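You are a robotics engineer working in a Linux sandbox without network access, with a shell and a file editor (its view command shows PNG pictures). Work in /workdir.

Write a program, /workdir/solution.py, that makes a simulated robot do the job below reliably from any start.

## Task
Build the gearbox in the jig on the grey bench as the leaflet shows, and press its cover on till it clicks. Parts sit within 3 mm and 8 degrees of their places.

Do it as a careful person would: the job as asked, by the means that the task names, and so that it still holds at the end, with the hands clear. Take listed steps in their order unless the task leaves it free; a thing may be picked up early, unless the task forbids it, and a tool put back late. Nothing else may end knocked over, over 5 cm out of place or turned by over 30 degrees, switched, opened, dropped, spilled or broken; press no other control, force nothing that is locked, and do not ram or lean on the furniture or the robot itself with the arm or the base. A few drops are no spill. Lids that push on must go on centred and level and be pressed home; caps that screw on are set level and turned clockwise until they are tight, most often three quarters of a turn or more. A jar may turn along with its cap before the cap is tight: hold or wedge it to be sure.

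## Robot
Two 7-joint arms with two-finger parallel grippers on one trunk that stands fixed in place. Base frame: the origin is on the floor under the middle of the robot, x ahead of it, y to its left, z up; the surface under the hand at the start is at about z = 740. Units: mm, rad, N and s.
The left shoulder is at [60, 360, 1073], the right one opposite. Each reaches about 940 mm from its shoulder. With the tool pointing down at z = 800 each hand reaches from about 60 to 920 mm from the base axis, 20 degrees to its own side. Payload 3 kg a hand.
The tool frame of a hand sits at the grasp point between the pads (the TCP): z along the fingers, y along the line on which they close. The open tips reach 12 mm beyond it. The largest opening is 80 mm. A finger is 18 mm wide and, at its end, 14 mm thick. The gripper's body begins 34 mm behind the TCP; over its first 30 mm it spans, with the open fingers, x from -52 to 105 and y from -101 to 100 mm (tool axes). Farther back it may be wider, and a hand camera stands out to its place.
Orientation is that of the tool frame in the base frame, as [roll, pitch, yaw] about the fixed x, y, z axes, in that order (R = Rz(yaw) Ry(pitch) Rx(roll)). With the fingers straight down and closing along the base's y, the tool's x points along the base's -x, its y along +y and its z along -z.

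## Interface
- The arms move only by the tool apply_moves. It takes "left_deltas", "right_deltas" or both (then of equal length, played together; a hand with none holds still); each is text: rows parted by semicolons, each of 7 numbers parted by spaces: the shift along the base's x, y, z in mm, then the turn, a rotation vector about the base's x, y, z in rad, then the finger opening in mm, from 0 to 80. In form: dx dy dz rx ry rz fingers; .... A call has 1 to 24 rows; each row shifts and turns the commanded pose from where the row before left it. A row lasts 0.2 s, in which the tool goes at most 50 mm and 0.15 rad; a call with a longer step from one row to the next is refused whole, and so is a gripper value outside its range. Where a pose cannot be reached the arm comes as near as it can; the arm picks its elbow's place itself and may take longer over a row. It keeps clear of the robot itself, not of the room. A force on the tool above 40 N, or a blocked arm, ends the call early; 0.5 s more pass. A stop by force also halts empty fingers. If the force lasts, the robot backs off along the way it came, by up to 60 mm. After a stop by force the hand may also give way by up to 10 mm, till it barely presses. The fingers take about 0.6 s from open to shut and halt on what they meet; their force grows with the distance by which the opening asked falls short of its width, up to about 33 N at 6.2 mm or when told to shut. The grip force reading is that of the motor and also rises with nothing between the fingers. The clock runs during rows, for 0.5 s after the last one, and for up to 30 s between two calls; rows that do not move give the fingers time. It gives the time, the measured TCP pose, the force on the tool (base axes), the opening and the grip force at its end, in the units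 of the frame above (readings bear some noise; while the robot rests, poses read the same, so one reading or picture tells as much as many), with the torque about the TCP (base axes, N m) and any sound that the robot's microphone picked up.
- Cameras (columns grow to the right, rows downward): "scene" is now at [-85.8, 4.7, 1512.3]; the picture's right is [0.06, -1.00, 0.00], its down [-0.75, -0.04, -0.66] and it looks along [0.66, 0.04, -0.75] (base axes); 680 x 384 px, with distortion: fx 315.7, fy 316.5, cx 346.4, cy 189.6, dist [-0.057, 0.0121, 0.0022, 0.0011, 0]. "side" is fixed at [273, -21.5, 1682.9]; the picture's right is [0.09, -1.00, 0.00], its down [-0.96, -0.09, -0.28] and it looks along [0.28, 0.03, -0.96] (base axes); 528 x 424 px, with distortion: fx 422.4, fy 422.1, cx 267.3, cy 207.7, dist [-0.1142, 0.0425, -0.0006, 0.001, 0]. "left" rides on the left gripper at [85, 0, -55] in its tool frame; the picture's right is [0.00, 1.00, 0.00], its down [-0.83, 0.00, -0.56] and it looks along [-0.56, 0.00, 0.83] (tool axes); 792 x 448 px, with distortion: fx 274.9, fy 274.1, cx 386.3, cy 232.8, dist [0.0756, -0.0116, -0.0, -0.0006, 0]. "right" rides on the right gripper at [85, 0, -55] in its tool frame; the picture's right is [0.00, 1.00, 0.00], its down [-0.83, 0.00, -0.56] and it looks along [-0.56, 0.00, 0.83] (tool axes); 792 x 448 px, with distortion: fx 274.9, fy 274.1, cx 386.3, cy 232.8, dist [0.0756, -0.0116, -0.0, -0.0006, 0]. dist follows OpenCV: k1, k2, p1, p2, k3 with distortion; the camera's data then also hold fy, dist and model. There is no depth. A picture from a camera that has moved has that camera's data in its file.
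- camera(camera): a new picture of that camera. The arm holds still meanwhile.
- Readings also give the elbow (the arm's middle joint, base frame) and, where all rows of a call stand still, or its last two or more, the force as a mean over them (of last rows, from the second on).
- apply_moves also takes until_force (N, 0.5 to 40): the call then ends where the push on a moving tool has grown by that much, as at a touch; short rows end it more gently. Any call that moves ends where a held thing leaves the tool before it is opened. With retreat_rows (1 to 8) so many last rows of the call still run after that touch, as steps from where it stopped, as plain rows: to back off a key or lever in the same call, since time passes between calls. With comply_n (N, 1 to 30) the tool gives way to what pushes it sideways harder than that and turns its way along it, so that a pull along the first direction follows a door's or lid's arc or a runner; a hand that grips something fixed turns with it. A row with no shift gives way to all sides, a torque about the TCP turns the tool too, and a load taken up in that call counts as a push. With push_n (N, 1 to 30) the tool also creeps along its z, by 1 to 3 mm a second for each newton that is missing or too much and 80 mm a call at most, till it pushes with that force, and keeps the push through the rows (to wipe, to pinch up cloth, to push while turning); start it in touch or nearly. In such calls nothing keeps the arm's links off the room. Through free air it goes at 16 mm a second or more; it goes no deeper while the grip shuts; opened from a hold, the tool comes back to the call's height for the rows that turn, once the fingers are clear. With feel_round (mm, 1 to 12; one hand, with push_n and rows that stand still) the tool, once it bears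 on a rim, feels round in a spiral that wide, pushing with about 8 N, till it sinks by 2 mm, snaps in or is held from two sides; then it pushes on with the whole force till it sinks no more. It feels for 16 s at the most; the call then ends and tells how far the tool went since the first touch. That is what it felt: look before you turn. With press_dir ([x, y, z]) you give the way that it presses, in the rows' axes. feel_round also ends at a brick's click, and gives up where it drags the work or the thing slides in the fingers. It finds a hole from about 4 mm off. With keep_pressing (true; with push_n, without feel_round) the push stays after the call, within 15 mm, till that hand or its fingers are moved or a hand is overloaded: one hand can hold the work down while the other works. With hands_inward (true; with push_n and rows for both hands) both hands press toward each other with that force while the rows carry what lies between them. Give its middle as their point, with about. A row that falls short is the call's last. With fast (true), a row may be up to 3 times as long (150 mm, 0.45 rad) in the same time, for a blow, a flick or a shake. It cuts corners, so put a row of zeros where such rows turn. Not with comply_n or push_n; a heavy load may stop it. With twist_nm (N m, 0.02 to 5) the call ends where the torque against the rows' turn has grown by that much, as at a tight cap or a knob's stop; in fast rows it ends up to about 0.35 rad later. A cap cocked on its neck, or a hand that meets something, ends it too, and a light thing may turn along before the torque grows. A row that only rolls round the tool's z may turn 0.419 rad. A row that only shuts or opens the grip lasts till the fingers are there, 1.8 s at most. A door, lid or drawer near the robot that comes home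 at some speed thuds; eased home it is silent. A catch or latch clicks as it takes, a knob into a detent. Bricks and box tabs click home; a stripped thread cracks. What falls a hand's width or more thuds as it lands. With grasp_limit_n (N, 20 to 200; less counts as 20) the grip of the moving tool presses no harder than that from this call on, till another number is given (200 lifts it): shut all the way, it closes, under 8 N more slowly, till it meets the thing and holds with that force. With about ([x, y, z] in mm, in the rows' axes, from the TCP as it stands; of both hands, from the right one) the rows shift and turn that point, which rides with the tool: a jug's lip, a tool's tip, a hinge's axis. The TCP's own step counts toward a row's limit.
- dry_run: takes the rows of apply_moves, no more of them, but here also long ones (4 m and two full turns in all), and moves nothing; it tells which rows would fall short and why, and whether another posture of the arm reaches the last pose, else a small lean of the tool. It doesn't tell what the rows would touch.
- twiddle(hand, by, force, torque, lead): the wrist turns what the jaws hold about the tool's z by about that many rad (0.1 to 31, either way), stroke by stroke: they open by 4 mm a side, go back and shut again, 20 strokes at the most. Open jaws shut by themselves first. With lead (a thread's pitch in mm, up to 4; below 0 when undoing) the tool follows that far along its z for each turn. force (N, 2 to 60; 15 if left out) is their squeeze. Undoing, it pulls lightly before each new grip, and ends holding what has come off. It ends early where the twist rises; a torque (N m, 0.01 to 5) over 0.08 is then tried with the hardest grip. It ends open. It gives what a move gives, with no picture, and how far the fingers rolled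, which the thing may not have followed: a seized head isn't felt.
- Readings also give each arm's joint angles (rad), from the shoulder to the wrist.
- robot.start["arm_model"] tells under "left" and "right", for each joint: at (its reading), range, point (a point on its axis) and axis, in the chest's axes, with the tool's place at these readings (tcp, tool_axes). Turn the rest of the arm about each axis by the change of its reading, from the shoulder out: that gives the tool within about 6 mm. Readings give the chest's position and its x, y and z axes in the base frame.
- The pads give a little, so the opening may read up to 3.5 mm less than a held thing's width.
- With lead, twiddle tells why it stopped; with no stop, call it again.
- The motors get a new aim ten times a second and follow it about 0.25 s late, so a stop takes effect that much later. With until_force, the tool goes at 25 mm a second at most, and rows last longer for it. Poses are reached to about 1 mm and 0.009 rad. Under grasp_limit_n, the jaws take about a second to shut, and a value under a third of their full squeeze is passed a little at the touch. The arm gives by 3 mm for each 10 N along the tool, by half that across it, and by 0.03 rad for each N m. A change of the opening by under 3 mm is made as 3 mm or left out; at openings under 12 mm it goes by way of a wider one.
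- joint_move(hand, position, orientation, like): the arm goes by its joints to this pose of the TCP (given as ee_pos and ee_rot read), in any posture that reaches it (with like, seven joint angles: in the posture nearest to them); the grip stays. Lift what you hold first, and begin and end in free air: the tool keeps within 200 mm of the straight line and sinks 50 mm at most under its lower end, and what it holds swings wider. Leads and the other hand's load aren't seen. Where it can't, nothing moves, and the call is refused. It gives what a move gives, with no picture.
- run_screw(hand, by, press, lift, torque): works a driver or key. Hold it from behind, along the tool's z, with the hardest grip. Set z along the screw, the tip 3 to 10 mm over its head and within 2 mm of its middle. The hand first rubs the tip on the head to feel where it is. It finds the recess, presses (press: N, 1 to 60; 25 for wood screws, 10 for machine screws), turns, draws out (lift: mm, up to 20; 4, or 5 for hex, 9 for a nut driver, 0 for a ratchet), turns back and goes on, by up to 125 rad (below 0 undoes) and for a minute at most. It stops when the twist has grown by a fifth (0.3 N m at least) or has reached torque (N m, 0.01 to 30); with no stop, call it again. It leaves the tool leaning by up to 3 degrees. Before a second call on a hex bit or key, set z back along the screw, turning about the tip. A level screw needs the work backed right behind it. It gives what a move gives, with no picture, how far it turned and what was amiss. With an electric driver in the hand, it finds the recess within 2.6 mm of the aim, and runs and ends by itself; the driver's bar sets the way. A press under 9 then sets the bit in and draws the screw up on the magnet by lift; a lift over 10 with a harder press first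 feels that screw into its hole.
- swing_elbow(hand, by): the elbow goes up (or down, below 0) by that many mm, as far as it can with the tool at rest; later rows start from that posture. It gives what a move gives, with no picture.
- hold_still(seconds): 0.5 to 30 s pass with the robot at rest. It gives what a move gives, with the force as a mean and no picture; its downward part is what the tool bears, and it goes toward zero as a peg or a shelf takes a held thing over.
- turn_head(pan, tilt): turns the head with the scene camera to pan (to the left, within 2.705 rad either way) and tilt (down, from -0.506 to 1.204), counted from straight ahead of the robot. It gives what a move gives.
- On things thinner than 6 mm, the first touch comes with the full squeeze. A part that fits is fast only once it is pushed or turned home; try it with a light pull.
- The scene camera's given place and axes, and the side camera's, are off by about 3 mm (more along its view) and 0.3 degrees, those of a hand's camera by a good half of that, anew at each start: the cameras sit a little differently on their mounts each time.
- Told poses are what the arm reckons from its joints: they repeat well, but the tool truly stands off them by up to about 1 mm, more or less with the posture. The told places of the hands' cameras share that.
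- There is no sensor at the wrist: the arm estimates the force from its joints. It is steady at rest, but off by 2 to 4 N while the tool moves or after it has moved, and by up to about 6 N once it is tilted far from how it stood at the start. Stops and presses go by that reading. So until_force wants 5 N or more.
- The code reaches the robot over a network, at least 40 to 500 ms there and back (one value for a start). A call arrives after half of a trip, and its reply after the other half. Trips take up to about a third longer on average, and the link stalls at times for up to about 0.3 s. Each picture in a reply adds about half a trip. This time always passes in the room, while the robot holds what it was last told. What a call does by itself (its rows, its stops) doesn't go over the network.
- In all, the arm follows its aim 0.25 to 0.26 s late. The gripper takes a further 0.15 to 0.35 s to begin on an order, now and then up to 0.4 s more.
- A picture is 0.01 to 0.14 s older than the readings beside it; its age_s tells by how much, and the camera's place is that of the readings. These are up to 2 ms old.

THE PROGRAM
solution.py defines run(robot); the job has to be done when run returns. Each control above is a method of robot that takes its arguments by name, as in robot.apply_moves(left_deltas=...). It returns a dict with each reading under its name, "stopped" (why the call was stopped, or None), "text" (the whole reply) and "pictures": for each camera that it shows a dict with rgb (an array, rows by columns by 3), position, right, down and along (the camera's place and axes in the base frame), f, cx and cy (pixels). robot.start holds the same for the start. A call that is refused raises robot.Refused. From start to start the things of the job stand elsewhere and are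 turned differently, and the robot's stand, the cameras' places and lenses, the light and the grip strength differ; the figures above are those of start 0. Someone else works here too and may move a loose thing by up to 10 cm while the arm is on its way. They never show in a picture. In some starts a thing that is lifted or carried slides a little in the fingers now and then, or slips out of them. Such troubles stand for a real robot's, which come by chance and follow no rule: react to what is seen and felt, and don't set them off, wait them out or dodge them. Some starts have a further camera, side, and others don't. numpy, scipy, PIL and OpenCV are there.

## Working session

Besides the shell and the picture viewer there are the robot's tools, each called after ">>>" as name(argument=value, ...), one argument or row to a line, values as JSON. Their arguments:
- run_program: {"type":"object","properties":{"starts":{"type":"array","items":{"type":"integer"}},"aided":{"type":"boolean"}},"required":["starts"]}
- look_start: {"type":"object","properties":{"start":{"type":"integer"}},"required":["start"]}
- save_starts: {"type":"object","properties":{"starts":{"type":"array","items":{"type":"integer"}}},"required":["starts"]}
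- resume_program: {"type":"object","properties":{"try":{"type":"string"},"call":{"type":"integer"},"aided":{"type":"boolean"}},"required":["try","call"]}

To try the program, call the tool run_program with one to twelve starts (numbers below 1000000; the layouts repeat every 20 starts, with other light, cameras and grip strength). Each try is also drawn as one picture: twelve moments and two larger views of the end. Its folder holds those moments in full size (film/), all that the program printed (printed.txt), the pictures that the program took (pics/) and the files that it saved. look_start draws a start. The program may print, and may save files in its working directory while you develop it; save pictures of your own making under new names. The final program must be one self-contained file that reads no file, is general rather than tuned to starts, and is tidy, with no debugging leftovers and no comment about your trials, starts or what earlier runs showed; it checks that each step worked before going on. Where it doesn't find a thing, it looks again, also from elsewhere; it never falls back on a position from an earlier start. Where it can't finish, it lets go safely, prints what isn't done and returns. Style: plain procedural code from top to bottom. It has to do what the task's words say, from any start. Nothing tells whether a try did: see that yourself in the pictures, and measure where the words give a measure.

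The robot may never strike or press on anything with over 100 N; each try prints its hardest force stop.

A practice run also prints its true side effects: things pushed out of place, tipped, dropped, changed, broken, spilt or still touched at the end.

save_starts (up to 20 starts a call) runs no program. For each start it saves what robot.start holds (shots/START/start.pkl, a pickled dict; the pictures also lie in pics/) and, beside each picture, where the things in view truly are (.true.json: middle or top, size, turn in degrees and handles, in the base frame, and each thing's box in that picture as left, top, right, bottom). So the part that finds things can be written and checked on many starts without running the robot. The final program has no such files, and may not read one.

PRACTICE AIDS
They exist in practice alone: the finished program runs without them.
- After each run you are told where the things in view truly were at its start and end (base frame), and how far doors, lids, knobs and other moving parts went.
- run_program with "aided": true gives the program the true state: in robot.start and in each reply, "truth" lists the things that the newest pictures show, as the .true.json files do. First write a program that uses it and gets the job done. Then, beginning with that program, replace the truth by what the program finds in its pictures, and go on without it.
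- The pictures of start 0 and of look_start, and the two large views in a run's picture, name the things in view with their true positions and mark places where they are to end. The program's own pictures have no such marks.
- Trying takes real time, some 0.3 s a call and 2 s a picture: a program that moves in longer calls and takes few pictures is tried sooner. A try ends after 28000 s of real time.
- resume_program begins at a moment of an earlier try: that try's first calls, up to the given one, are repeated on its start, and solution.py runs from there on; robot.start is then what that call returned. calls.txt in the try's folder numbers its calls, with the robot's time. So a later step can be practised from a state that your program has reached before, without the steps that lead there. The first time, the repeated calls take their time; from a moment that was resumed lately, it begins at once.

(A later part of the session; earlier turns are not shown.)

```bash
cd /workdir; cat > /tmp/m.py <<'E'
import cv2, numpy as np
ims=[cv2.imread(f'shots/{s}/pics/000_right.png') for s in (1,4,12,19)]
cv2.imwrite('/tmp/a.png',np.vstack([np.hstack(ims[:2]),np.hstack(ims[2:])]))
E
python3 /tmp/m.py; grep -h '"name"' -o shots/*/pics/*.true.json | wc -l; python3 - <<'E'
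import json,glob
for s in range(20):
    T=set()
    for f in glob.glob(f'/workdir/shots/{s}/pics/*.true.json'):
        for t in json.load(open(f))['things']:
            if 'fish' in t['name'] or 'pond' in t['name']: T.add((t['name'],tuple(t['centre'][:2])))
    print(s,[x for x in T if 'pond' in x[0] or 'leaf' in x[0]])
E
```

```text
1036
0 [('pond disc', (600.0, -405.0))]
1 [('pond disc', (650.0, -405.0))]
2 [('pond disc', (650.0, -355.0))]
3 [('pond disc', (700.0, -505.0))]
4 [('pond disc', (650.0, -355.0))]
5 [('pond disc', (600.0, -405.0))]
6 [('pond disc', (600.0, -405.0))]
7 [('pond disc', (600.0, -505.0))]
8 [('pond disc', (600.0, -405.0))]
9 [('pond disc', (600.0, -355.0))]
10 [('pond disc', (700.0, -305.0))]
11 [('pond disc', (650.0, -355.0))]
12 [('pond disc', (700.0, -355.0))]
13 [('pond disc', (600.0, -405.0))]
14 [('pond disc', (600.0, -405.0))]
15 [('pond disc', (600.0, -405.0))]
16 [('pond disc', (700.0, -405.0))]
17 [('pond disc', (600.0, -505.0))]
18 [('pond disc', (650.0, -405.0))]
19 [('pond disc', (600.0, -405.0))]
```

View /tmp/a.png

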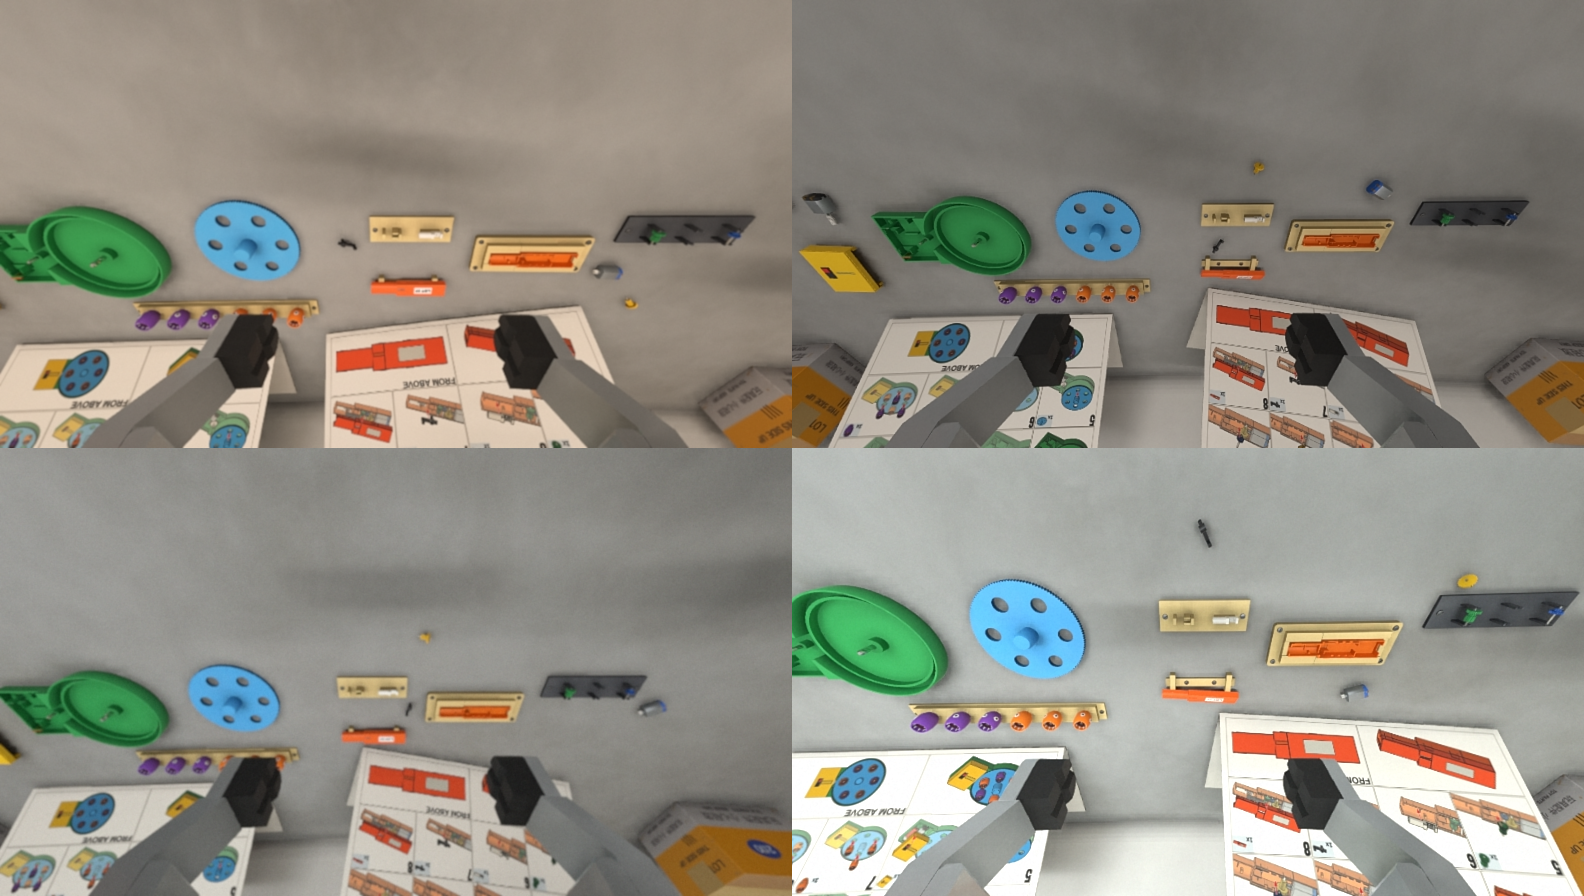

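```bash
mkdir -p /workdir/dev; cd /workdir; cat > dev/lib0.py <<'E'
import numpy as np, cv2, pickle
from scipy.spatial.transform import Rotation as Rot

DOWN = np.diag([-1.0, 1.0, -1.0])
S = {}

def rz(deg): return Rot.from_euler('z', deg, degrees=True).as_matrix()
def ry(deg): return Rot.from_euler('y', deg, degrees=True).as_matrix()
def rx(deg): return Rot.from_euler('x', deg, degrees=True).as_matrix()

def init(robot):
    S['robot'] = robot; S['last'] = robot.start
    for h in ('left', 'right'):
        S[h] = dict(p=np.array(robot.start[h + '_ee_pos'], float), R=Rot.from_euler('xyz', robot.start[h + '_ee_rot']).as_matrix(), g=80.0)

def pose(h):
    r = S['last']
    return np.array(r[h + '_ee_pos'], float), Rot.from_euler('xyz', r[h + '_ee_rot']).as_matrix()

def move(h, p=None, R=None, g=None, step=45.0, astep=0.14, extra=0, **kw):
    c = S[h]
    p = c['p'] if p is None else np.array(p, float)
    R = c['R'] if R is None else R
    g = c['g'] if g is None else g
    dp = p - c['p']; dr = Rot.from_matrix(R @ c['R'].T).as_rotvec()
    n = int(max(1, np.ceil(np.linalg.norm(dp) / step), np.ceil(np.linalg.norm(dr) / astep)))
    rows = [list(dp / n) + list(dr / n) + [g]] * n + [[0] * 6 + [g]] * extra
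    while rows:
        txt = '; '.join(' '.join('%.5f' % v for v in r) for r in rows[:24]); rows = rows[24:]
        r = S['robot'].apply_moves(**{h + '_deltas': txt}, **kw)
        S['last'] = r
        if r['stopped']:
            print('stopped', r['stopped']); break
    c['p'], c['R'], c['g'] = p, R, g
    return r

def snap(h):
    r = S['robot'].camera(camera=h)
    return r['pictures'][h]

CAMP = np.array([85.0, 0, -55]); CAMA = np.array([-0.5627, 0, 0.8267])
def view(h, target, R, dist):
    cam = np.array(target, float) - dist * (R @ CAMA)
    move(h, cam - R @ CAMP, R)
    return snap(h)
E
cat dev/lib0.py > solution.py; cat >> solution.py <<'E'

def run(robot):
    init(robot)
    r = move('right', [560, -300, 1050])
    print(r['text']); print(r.keys(), list(r['pictures']))
    n = rz(7) @ np.array([1, 0, 0.]); t = rz(7) @ np.array([0, 1, 0.])
    base = np.array([891, 45, 740.]) - 96 * n
    up = (96 * n + np.array([0, 0, 265.])); L = np.linalg.norm(up); up /= L
    R = rz(7) @ ry(-36) @ DOWN
    view('left', base + up * L * .55, R, 260)
    for v in (0.74, 0.48):
        for u in (150, 50, -50, -150):
            view('left', base + up * L * v + t * u, R, 135)
    r = robot.camera(camera='left'); print(r['text']); print(r.keys())
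E
```

```text
(no output)
```

>>> run_program(
  starts=[0],
  aided=true,
)

```text
start 0: the program ran to its end; ended at 21 s after 20 calls; force stops 0; side effects: none; picture: runs/002_start0/film.png
truly, at the start (base frame, mm): pinion motor middle [470.0, 147.0, 748.0], turned 16.0 degrees; yellow crown gear middle [730.0, 86.0, 745.0], turned -7.0 degrees; blue spur gear middle [575.0, 197.0, 760.0], turned -90.0 degrees; green cam gear middle [575.0, 113.0, 760.0], turned -90.0 degrees; white plunger middle [575.0, -160.0, 757.0], turned 90.0 degrees; black lever middle [560.0, -256.0, 747.0], turned 8.0 degrees; labelled cover middle [715.0, -112.0, 744.0], turned -69.0 degrees; open housing middle [615.0, -20.0, 754.0], turned -90.0 degrees; orange fish middle [730.0, -360.0, 759.0], turned -140.0 degrees; pond disc middle [600.0, -405.0, 754.0], turned -90.0 degrees; orange fish middle [730.0, -404.0, 759.0], turned -90.0 degrees; gearbox leaflet middle [891.0, 45.0, 873.0], turned -83.0 degrees; orange fish middle [730.0, -448.0, 759.0], turned -40.0 degrees; purple fish middle [730.0, -492.0, 759.0], turned -115.0 degrees
truly, at the end (base frame, mm): pinion motor middle [470.0, 147.0, 748.0], turned 16.0 degrees; yellow crown gear middle [730.0, 86.0, 745.0], turned -7.0 degrees; green cam gear middle [575.0, 113.0, 760.0], turned -90.0 degrees; white plunger middle [575.0, -160.0, 757.0], turned 90.0 degrees; black lever middle [560.0, -256.0, 747.0], turned 8.0 degrees; labelled cover middle [715.0, -112.0, 744.0], turned -69.0 degrees; gearbox leaflet middle [891.0, 45.0, 873.0], turned -83.0 degrees; open housing middle [615.0, -20.0, 754.0], turned -90.0 degrees; pond disc middle [600.0, -405.0, 754.0], turned -90.0 degrees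; orange fish middle [730.0, -360.0, 759.0], turned -140.0 degrees; orange fish middle [730.0, -404.0, 759.0], turned -90.0 degrees; orange fish middle [730.0, -448.0, 759.0], turned -40.0 degrees; purple fish middle [730.0, -492.0, 759.0], turned -115.0 degrees; purple fish middle [730.0, -536.0, 759.0], turned -65.0 degrees; purple fish middle [730.0, -580.0, 759.0], turned -15.0 degrees; game tub middle [615.0, -619.0, 755.0], turned -90.0 degrees
t: 1.3
left_ee_pos: [647.3, 260.4, 1055.5]
left_ee_rot: [-3.141, 0.0, 3.141]
left_wrist_force: [0.7, -0.6, 0.3]
left_moment: [0.09, 0.07, 0.03]
left_finger_gap: 80.0
left_finger_force: 0.0
left_joint angles: [0.077, 0.157, 0.096, 1.909, -0.017, 1.077, 0.18]
left_elbow: [189.0, 342.0, 1371.9]
right_ee_pos: [559.8, -300.4, 1050.1]
right_ee_rot: [3.138, 0.0, -3.14]
right_wrist_force: [-1.1, 0.8, 0.5]
right_moment: [-0.06, -0.16, -0.03]
right_finger_gap: 80.0
right_finger_force: 0.1
right_joint angles: [0.138, -0.108, -0.021, 2.253, 0.002, 0.995, 0.115]
right_elbow: [107.0, -354.9, 1395.9]
right joints allow a turn about the tool's z of: [1.92, -3.665]
chest position: [0.1, 0.0, 1072.9]
chest axes: [[1.0, -0.0001, 0.0], [0.0001, 1.0, -0.0001], [0.0, 0.0001, 1.0]]
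head pan, tilt: [0.059, 0.845]
dict_keys(['stopped', 'text', 't', 'left_ee_pos', 'left_ee_rot', 'left_wrist_force', 'left_moment', 'left_finger_gap', 'left_finger_force', 'left_joint angles', 'left_elbow', 'right_ee_pos', 'right_ee_rot', 'right_wrist_force', 'right_moment', 'right_finger_gap', 'right_finger_force', 'right_joint angles', 'right_elbow', "right joints allow a turn about the tool's z of", 'chest position', 'chest axes', 'head pan, tilt', 'truth', 'pictures']) []
taken
dict_keys(['stopped', 'text', 'taken', 'truth', 'pictures'])
```

```bash
cd /workdir; ls runs/002_start0 runs/002_start0/*/; cat runs/002_start0/calls.txt | cut -c1-200 | head; cat > dev/mont.py <<'E'
import sys, cv2, numpy as np
# usage: mont.py out cols scale [rot] files...
out=sys.argv[1]; cols=int(sys.argv[2]); sc=float(sys.argv[3]); fs=sys.argv[4:]
rot=False; crop=None
while fs[0]=='rot' or fs[0].startswith('crop='):
    if fs[0]=='rot': rot=True
    else: crop=[int(v) for v in fs[0][5:].split(',')]
    fs=fs[1:]
ims=[]
for f in fs:
    im=cv2.imread(f)
    if crop: im=im[crop[1]:crop[3],crop[0]:crop[2]]
    if rot: im=im[::-1,::-1]
    im=cv2.resize(im,None,fx=sc,fy=sc,interpolation=cv2.INTER_CUBIC if sc>=1 else cv2.INTER_AREA)
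    cv2.putText(im,f.split('/')[-1][:-4],(3,14),0,0.45,(0,255,255),1)
    ims.append(im)
while len(ims)%cols: ims.append(ims[0]*0)
cv2.imwrite(out,np.vstack([np.hstack(ims[i:i+cols]) for i in range(0,len(ims),cols)]))
E
```

```text
runs/002_start0:
calls.txt
film
film.png
pics
printed.txt
solution.py

runs/002_start0/film/:
00_0s.png
01_0s.png
02_6s.png
03_6s.png
04_6s.png
05_11s.png
06_11s.png
07_17s.png
08_17s.png
09_17s.png
10_21s.png
11_21s.png

runs/002_start0/pics/:
000_left.json
000_left.png
000_right.json
000_right.png
000_scene.json
000_scene.png
000_side.json
000_side.png
003_left.json
003_left.png
006_left.json
006_left.png
008_left.json
008_left.png
010_left.json
010_left.png
013_left.json
013_left.png
015_left.json
015_left.png
018_left.json
018_left.png
020_left.json
020_left.png
022_left.json
022_left.png
023_left.json
023_left.png
1 1.3 s apply_moves
2 3.5 s apply_moves
3 3.7 s camera
4 5.5 s apply_moves
5 5.7 s camera
6 7.1 s apply_moves
7 7.2 s camera
8 9.4 s apply_moves
9 9.5 s camera
10 11.3 s apply_moves
```

```bash
cd /workdir/runs/002_start0/pics; python3 /workdir/dev/mont.py /tmp/a.png 1 1.8 rot 003_left.png;  python3 /workdir/dev/mont.py /tmp/b.png 2 1 rot 006_left.png 008_left.png 010_left.png 013_left.png 015_left.png 018_left.png 020_left.png 022_left.png
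```

```text
(no output)
```

View /tmp/a.png

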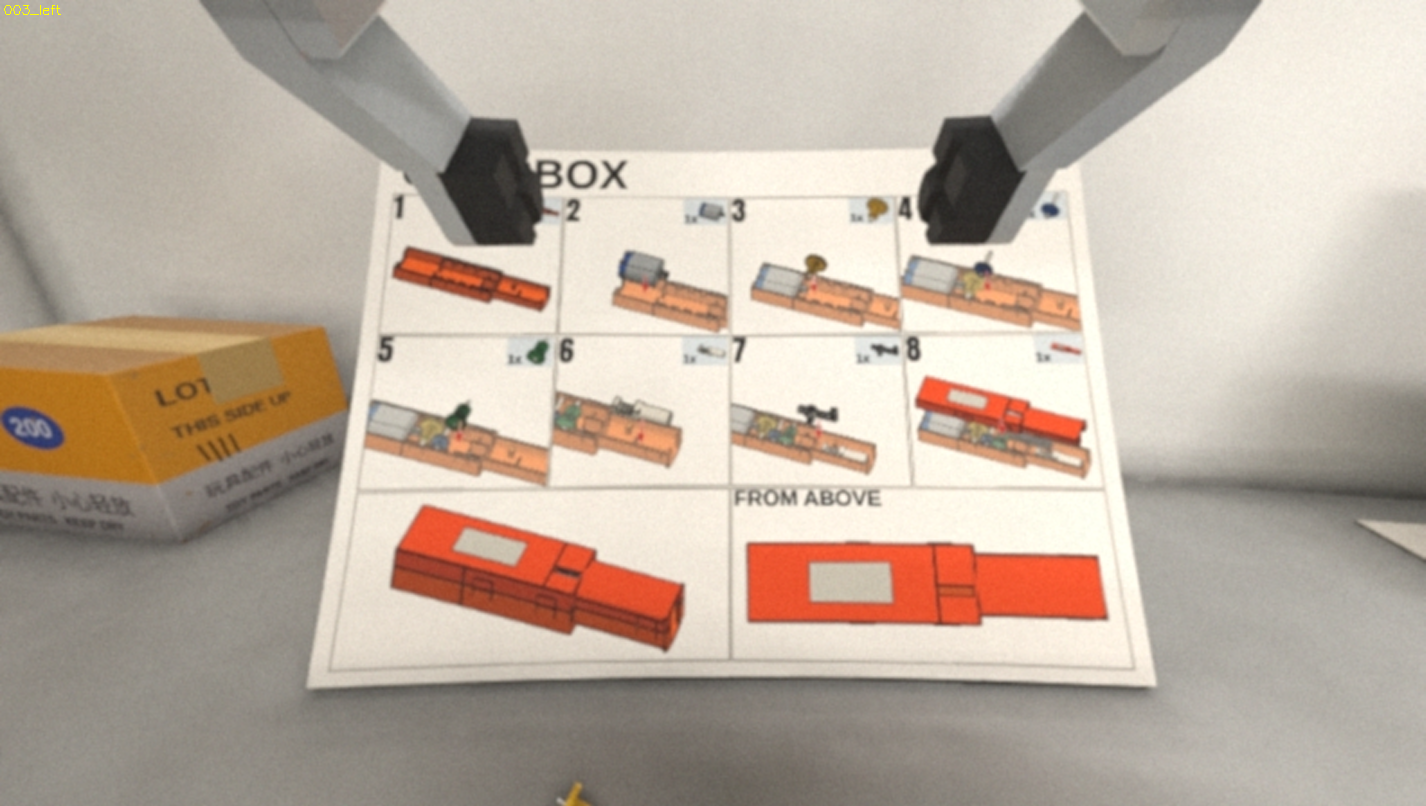

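View /tmp/b.png

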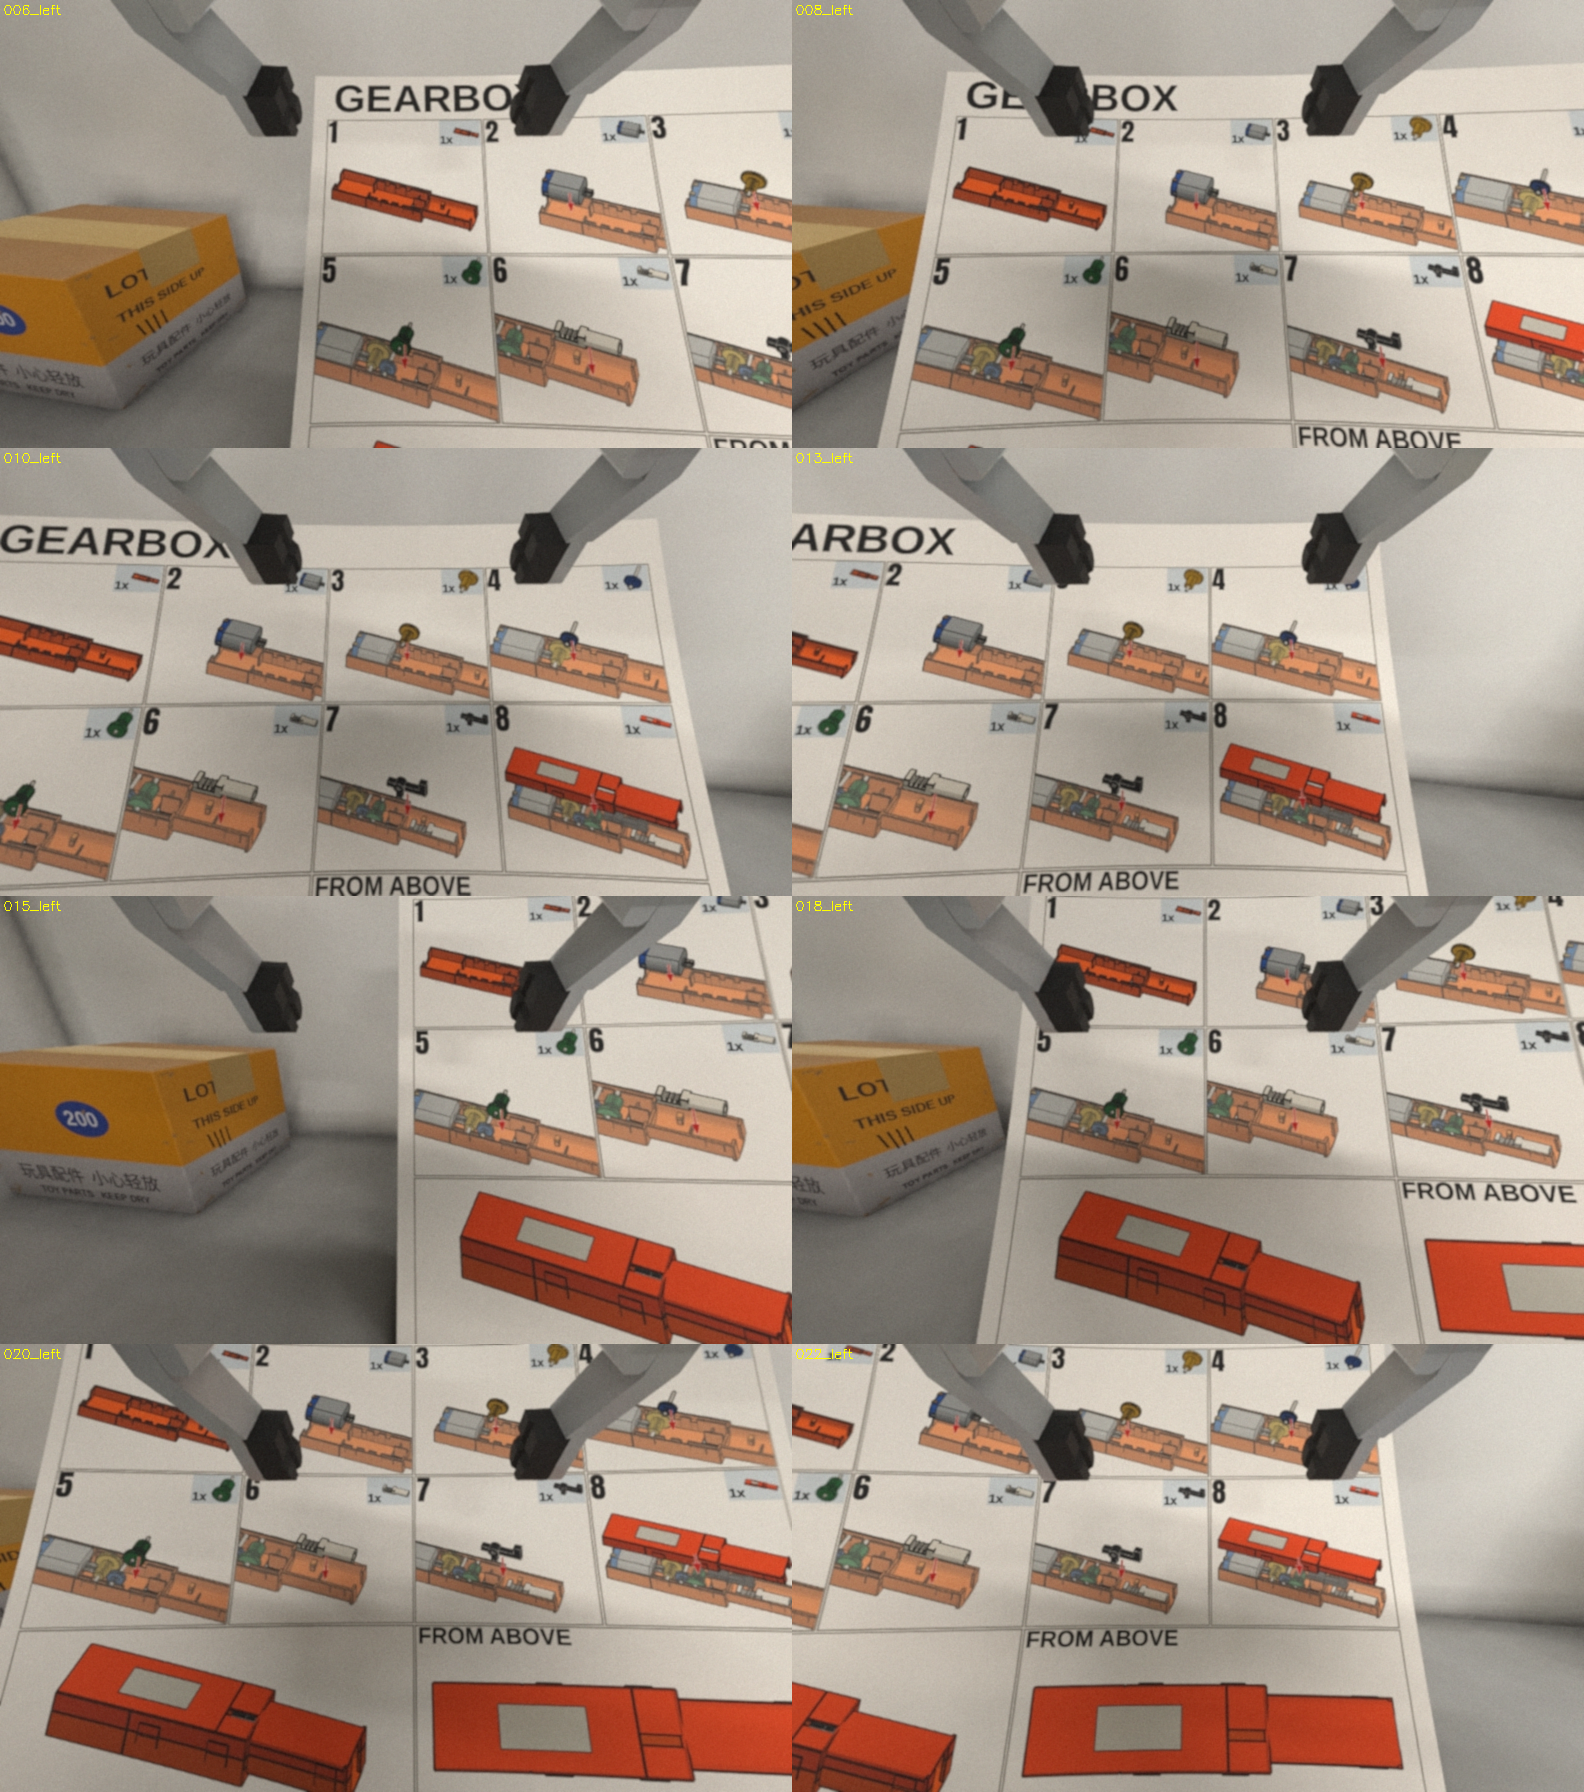

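```bash
cd /workdir; cat dev/lib0.py > solution.py; cat >> solution.py <<'E'

def run(robot):
    init(robot)
    r = move('left', [500, 450, 1050])
    a = -4
    n = rz(a) @ np.array([1, 0, 0.]); t = rz(a) @ np.array([0, 1, 0.])
    base = np.array([843, 50, 740.]) - 96 * n
    up = (96 * n + np.array([0, 0, 265.])); L = np.linalg.norm(up); up /= L
    nrm = np.cross(up, t); nrm *= -np.sign(nrm[0])
    R = rz(a) @ ry(-70+8) @ DOWN
    print(R, nrm)
    def tcp(u, v, off): return base + up * (L * v + 48) + t * u + nrm * (12 + off)
    move('right', tcp(150, .74, 80), R)
    for v, us in ((0.74, (150, 50, -50, -150)), (0.48, (-150, -50, 50, 150))):
        for u in us:
            r = move('right', tcp(u, v, 14), R)
            print(r['right_ee_pos'], tcp(u, v, 14), r['right_wrist_force'])
            snap('right')
    move('right', tcp(150, .48, 80), R)
E
cat > dev/geo.py <<'E'
import numpy as np, cv2, json
def load(f):
    c=json.load(open(f[:-4]+'.json')); c['rgb']=cv2.imread(f)[:,:,::-1].copy()
    for k in ('position','right','down','along','dist'): c[k]=np.array(c[k],float)
    return c
def proj(c,P):
    d=np.asarray(P,float)-c['position']
    z=d@c['along']; x=d@c['right']/z; y=d@c['down']/z
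    k1,k2,p1,p2,k3=c['dist']; r2=x*x+y*y; k=1+k1*r2+k2*r2**2+k3*r2**3
    xd=x*k+2*p1*x*y+p2*(r2+2*x*x); yd=y*k+p1*(r2+2*y*y)+2*p2*x*y
    u=c['f']*xd+c['cx']; v=c['fy']*yd+c['cy']
    bad=(z<=1)|(r2>4)
    return np.stack([np.where(bad,-99,u),np.where(bad,-99,v)],-1)
def rect(c,o,eu,ev,w,h,s):
    U,V=np.meshgrid((np.arange(int(w*s))+.5)/s-w/2,(np.arange(int(h*s))+.5)/s-h/2)
    P=np.asarray(o,float)+U[...,None]*np.asarray(eu,float)+V[...,None]*np.asarray(ev,float)
    uv=proj(c,P).astype(np.float32)
    return cv2.remap(c['rgb'],uv[...,0],uv[...,1],cv2.INTER_CUBIC)
E
```

```text
(no output)
```

>>> run_program(
  starts=[19],
  aided=true,
)

```text
start 19: the program ran to its end; ended at 23 s after 19 calls; force stops 0; side effects: none; picture: runs/003_start19/film.png
truly, at the start (base frame, mm): pinion motor middle [693.0, 35.0, 748.0], turned -69.0 degrees; yellow crown gear middle [541.0, 104.0, 745.0], turned 150.0 degrees; blue spur gear middle [575.0, 197.0, 760.0], turned -90.0 degrees; green cam gear middle [575.0, 113.0, 760.0], turned -90.0 degrees; white plunger middle [575.0, -160.0, 757.0], turned 90.0 degrees; black lever middle [484.0, -189.0, 747.0], turned 29.0 degrees; labelled cover middle [696.0, -185.0, 750.0], turned -94.0 degrees; pond disc middle [600.0, -405.0, 754.0], turned -90.0 degrees; open housing middle [615.0, -20.0, 754.0], turned -90.0 degrees; orange fish middle [730.0, -360.0, 759.0], turned -140.0 degrees; orange fish middle [730.0, -404.0, 759.0], turned -90.0 degrees; orange fish middle [730.0, -448.0, 759.0], turned -40.0 degrees; gearbox leaflet middle [843.0, 50.0, 873.0], turned -94.0 degrees; purple fish middle [730.0, -492.0, 759.0], turned -115.0 degrees
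truly, at the end (base frame, mm): pinion motor middle [693.0, 35.0, 748.0], turned -69.0 degrees; yellow crown gear middle [541.0, 104.0, 745.0], turned 150.0 degrees; blue spur gear middle [575.0, 197.0, 760.0], turned -90.0 degrees; green cam gear middle [575.0, 113.0, 760.0], turned -90.0 degrees; white plunger middle [575.0, -160.0, 757.0], turned 90.0 degrees; black lever middle [484.0, -189.0, 747.0], turned 29.0 degrees; labelled cover middle [696.0, -185.0, 750.0], turned -94.0 degrees; gearbox leaflet middle [843.0, 50.0, 873.0], turned -94.0 degrees; open housing middle [615.0, -20.0, 754.0], turned -90.0 degrees; small parts carton middle [945.0, 530.0, 805.0], turned -94.0 degrees
[[-0.46832795  0.06975647  0.88079678]
 [ 0.03274868  0.99756405 -0.06159131]
 [-0.88294759  0.         -0.46947156]] [-0.93791679  0.06558553  0.34060332]
[782.8, 203.1, 1002.7] [820.48757001 201.94050717 990.08562683] [1.3, -1.5, -3.0]
[775.1, 103.3, 1003.1] [813.51192263 102.18410214 990.08562683] [0.5, -1.9, -1.4]
[767.8, 4.4, 1003.6] [806.53627526   2.42769712 990.08562683] [1.1, -1.5, -2.0]
[760.7, -94.0, 1003.4] [799.56062788 -97.32870791 990.08562683] [0.0, -2.1, -1.7]
[735.9, -93.6, 934.0] [774.66142919 -95.58758632 921.18562683] [1.3, -1.2, -2.4]
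[744.0, 5.0, 934.9] [781.63707656   4.1688187  921.18562683] [-0.6, -1.1, -1.6]
[750.2, 104.8, 934.2] [788.61272394 103.92522373 921.18562683] [1.4, -2.7, -2.6]
[757.1, 205.2, 933.9] [795.58837131 203.68162876 921.18562683] [0.3, -1.8, -2.1]
```

```bash
cd /workdir; cat runs/003_start19/printed.txt | head -5; ls runs/003_start19/pics | grep png; python3 dev/mont.py /tmp/a.png 2 1 rot $(ls runs/003_start19/pics/0*_right.png | sed -n '2p;3p;6p;7p')
```

```text
[[-0.46832795  0.06975647  0.88079678]
 [ 0.03274868  0.99756405 -0.06159131]
 [-0.88294759  0.         -0.46947156]] [-0.93791679  0.06558553  0.34060332]
[782.8, 203.1, 1002.7] [820.48757001 201.94050717 990.08562683] [1.3, -1.5, -3.0]
[775.1, 103.3, 1003.1] [813.51192263 102.18410214 990.08562683] [0.5, -1.9, -1.4]
000_left.png
000_right.png
000_scene.png
000_side.png
005_right.png
007_right.png
009_right.png
012_right.png
014_right.png
016_right.png
019_right.png
021_right.png
```

View /tmp/a.png

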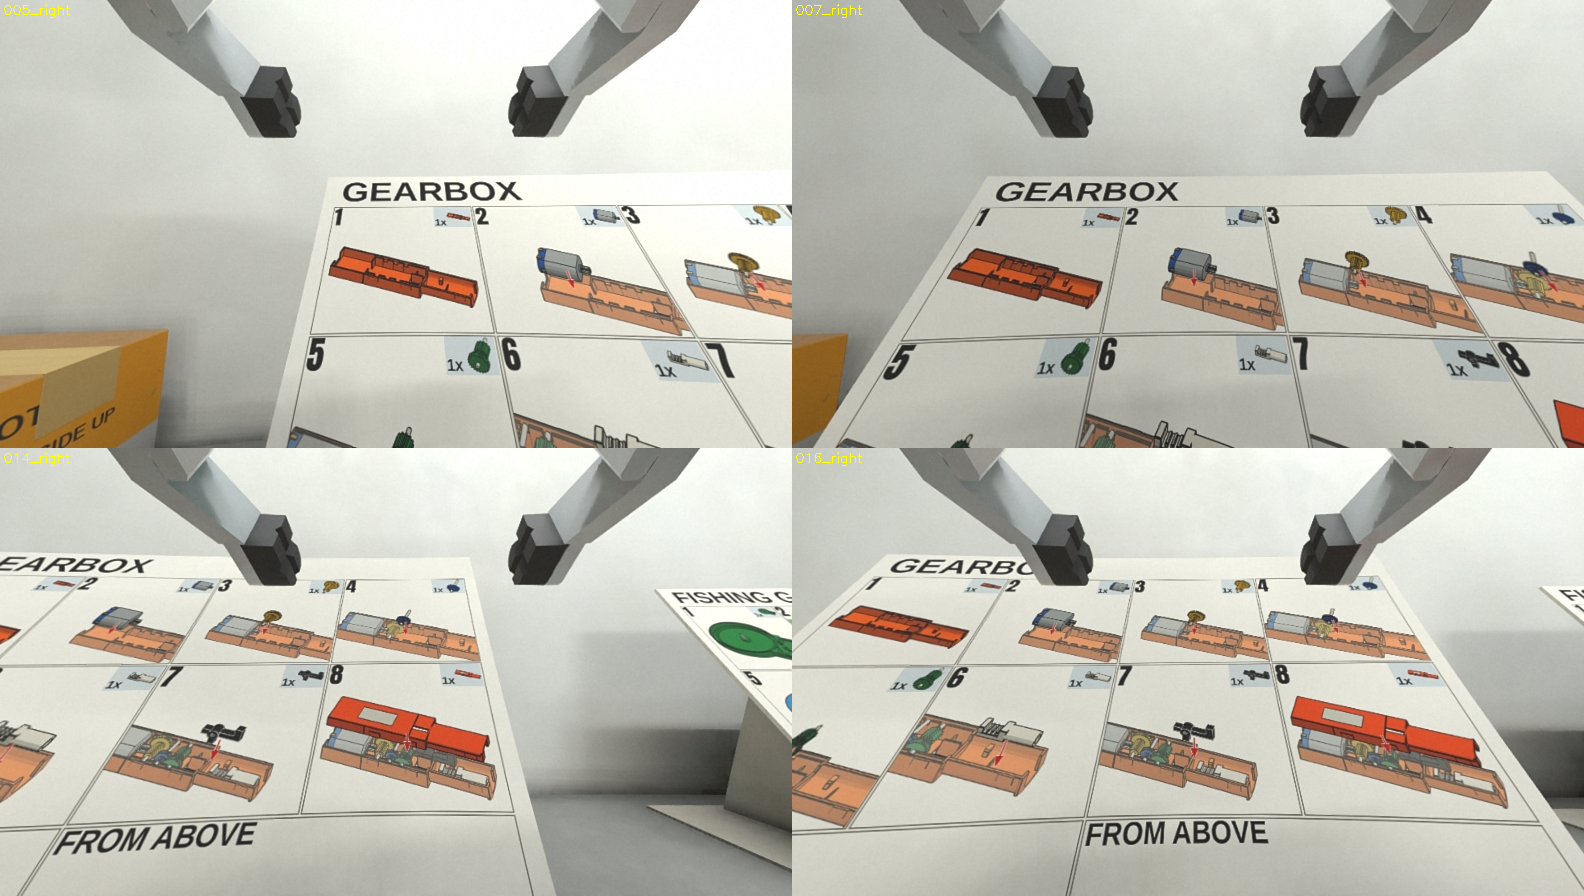

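```bash
cd /workdir; python3 - <<'E'
s=open('dev/lib0.py').read()
s=s.replace("    dp = p - c['p']; dr = Rot.from_matrix(R @ c['R'].T).as_rotvec()","    p0, R0 = pose(h)\n    dp = p - p0; dr = Rot.from_matrix(R @ R0.T).as_rotvec()")
s=s.replace("    c['p'], c['R'], c['g'] = p, R, g\n","    c['p'], c['R'], c['g'] = p, R, g\n    p0, R0 = pose(h)\n    if np.linalg.norm(p0 - p) > 2: print('short', p0 - p, r['text'][-300:])\n")
open('dev/lib0.py','w').write(s)
E
cat dev/lib0.py > solution.py; cat >> solution.py <<'E'

def run(robot):
    init(robot)
    r = move('left', [450, 500, 1050])
    a = -4
    n = rz(a) @ np.array([1, 0, 0.]); t = rz(a) @ np.array([0, 1, 0.])
    base = np.array([843, 50, 740.]) - 96 * n
    up = (96 * n + np.array([0, 0, 265.])); L = np.linalg.norm(up); up /= L
    nrm = np.cross(up, t); nrm *= -np.sign(nrm[0])
    R = rz(a) @ ry(-70+8) @ DOWN
    def tcp(u, v, off): return base + up * (L * v + 48) + t * u + nrm * (12 + off)
    move('right', tcp(150, .74, 80), R)
    move('right', tcp(150, .74, 80), R)
    for v, us in ((0.74, (150, 50, -50, -150)), (0.48, (-150, -50, 50, 150))):
        for u in us:
            r = move('right', tcp(u, v, 12), R)
            snap('right')
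    move('right', tcp(150, .48, 80), R)
    move('right', [650, -20, 900], DOWN)
    # housing, from close by
    for y in (15, -20, -55):
        move('right', [615 + 62, y, 785], DOWN); snap('right')
    move('right', [615 + 62, -20, 830], DOWN)
    for y in (197, 155, 113, -160, -190):
        move('right', [575 + 62, y, 790], DOWN); snap('right')
    move('right', [615 + 62, -20, 830], DOWN)
E
```

```text
(no output)
```

>>> run_program(
  starts=[19],
  aided=true,
)

```text
start 19: the program ran to its end; ended at 41 s after 39 calls; force stops 0; side effects: none; picture: runs/004_start19/film.png
truly, at the start (base frame, mm): pinion motor middle [693.0, 35.0, 748.0], turned -69.0 degrees; yellow crown gear middle [541.0, 104.0, 745.0], turned 150.0 degrees; blue spur gear middle [575.0, 197.0, 760.0], turned -90.0 degrees; green cam gear middle [575.0, 113.0, 760.0], turned -90.0 degrees; white plunger middle [575.0, -160.0, 757.0], turned 90.0 degrees; black lever middle [484.0, -189.0, 747.0], turned 29.0 degrees; labelled cover middle [696.0, -185.0, 750.0], turned -94.0 degrees; pond disc middle [600.0, -405.0, 754.0], turned -90.0 degrees; open housing middle [615.0, -20.0, 754.0], turned -90.0 degrees; orange fish middle [730.0, -360.0, 759.0], turned -140.0 degrees; orange fish middle [730.0, -404.0, 759.0], turned -90.0 degrees; orange fish middle [730.0, -448.0, 759.0], turned -40.0 degrees; gearbox leaflet middle [843.0, 50.0, 873.0], turned -94.0 degrees; purple fish middle [730.0, -492.0, 759.0], turned -115.0 degrees
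truly, at the end (base frame, mm): pinion motor middle [693.0, 35.0, 748.0], turned -69.0 degrees; yellow crown gear middle [541.0, 104.0, 745.0], turned 150.0 degrees; blue spur gear middle [575.0, 197.0, 760.0], turned -90.0 degrees; green cam gear middle [575.0, 113.0, 760.0], turned -90.0 degrees; white plunger middle [575.0, -160.0, 757.0], turned 90.0 degrees; black lever middle [484.0, -189.0, 747.0], turned 29.0 degrees; labelled cover middle [696.0, -185.0, 750.0], turned -94.0 degrees; open housing middle [615.0, -20.0, 754.0], turned -90.0 degrees; gearbox leaflet middle [843.0, 50.0, 873.0], turned -94.0 degrees; orange fish middle [730.0, -360.0, 759.0], turned -140.0 degrees; orange fish middle [730.0, -404.0, 759.0], turned -90.0 degrees; pond disc middle [600.0, -405.0, 754.0], turned -90.0 degrees; orange fish middle [730.0, -448.0, 759.0], turned -40.0 degrees
short [-39.6634036    1.69066389  15.19557981] pproached as far as the arm can: row 1 (row 1: the arm is stretched; short by 9.0 mm and 0.0 rad)
right joints allow a turn about the tool's z of: [0.698, -4.887]
chest position: [-0.1, -0.0, 1073.1]
chest axes: [[1.0, -0.0001, 0.0], [0.0001, 1.0, 0.0], [0.0, 0.0, 1.0]]
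head pan, tilt: [0.009, 0.85]
short [ -1.4642049  -20.65045769  -0.20442019] proached as far as the arm can: row 3 (row 3: the arm is stretched; short by 20.0 mm and 0.0 rad)
right joints allow a turn about the tool's z of: [0.698, -5.061]
chest position: [-0.1, -0.1, 1073.1]
chest axes: [[1.0, 0.0, 0.0], [0.0, 1.0, 0.0001], [0.0, -0.0001, 1.0]]
head pan, tilt: [0.009, 0.85]
```

```bash
cd /workdir; cat > /tmp/r.py <<'E'
import sys; sys.path.insert(0,'/workdir/dev')
from geo import *; from lib0 import rz
import glob
fs=sorted(glob.glob('runs/004_start19/pics/0*_right.png'))[1:]
print(fs)
a=-4
n = rz(a) @ np.array([1, 0, 0.]); t = rz(a) @ np.array([0, 1, 0.])
base = np.array([843, 50, 740.]) - 96 * n
up = (96 * n + np.array([0, 0, 265.])); L = np.linalg.norm(up); up /= L
ims=[]
for f,(v,u) in zip(fs,[(.74,u) for u in (150,50,-50,-150)]+[(.48,u) for u in (-150,-50,50,150)]):
    ims.append(rect(load(f),base+up*(L*v-3)+t*u,-t,-up,100,62,8))
ims=[ims[i] for i in (0,1,2,3,7,6,5,4)]
cv2.imwrite('/tmp/a.png',np.vstack([np.hstack(ims[i:i+2]) for i in range(0,8,2)])[:,:,::-1])
E
python3 /tmp/r.py
```

```text
['runs/004_start19/pics/006_right.png', 'runs/004_start19/pics/008_right.png', 'runs/004_start19/pics/011_right.png', 'runs/004_start19/pics/013_right.png', 'runs/004_start19/pics/015_right.png', 'runs/004_start19/pics/018_right.png', 'runs/004_start19/pics/020_right.png', 'runs/004_start19/pics/022_right.png', 'runs/004_start19/pics/027_right.png', 'runs/004_start19/pics/030_right.png', 'runs/004_start19/pics/032_right.png', 'runs/004_start19/pics/036_right.png', 'runs/004_start19/pics/038_right.png', 'runs/004_start19/pics/040_right.png', 'runs/004_start19/pics/043_right.png', 'runs/004_start19/pics/045_right.png']
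```

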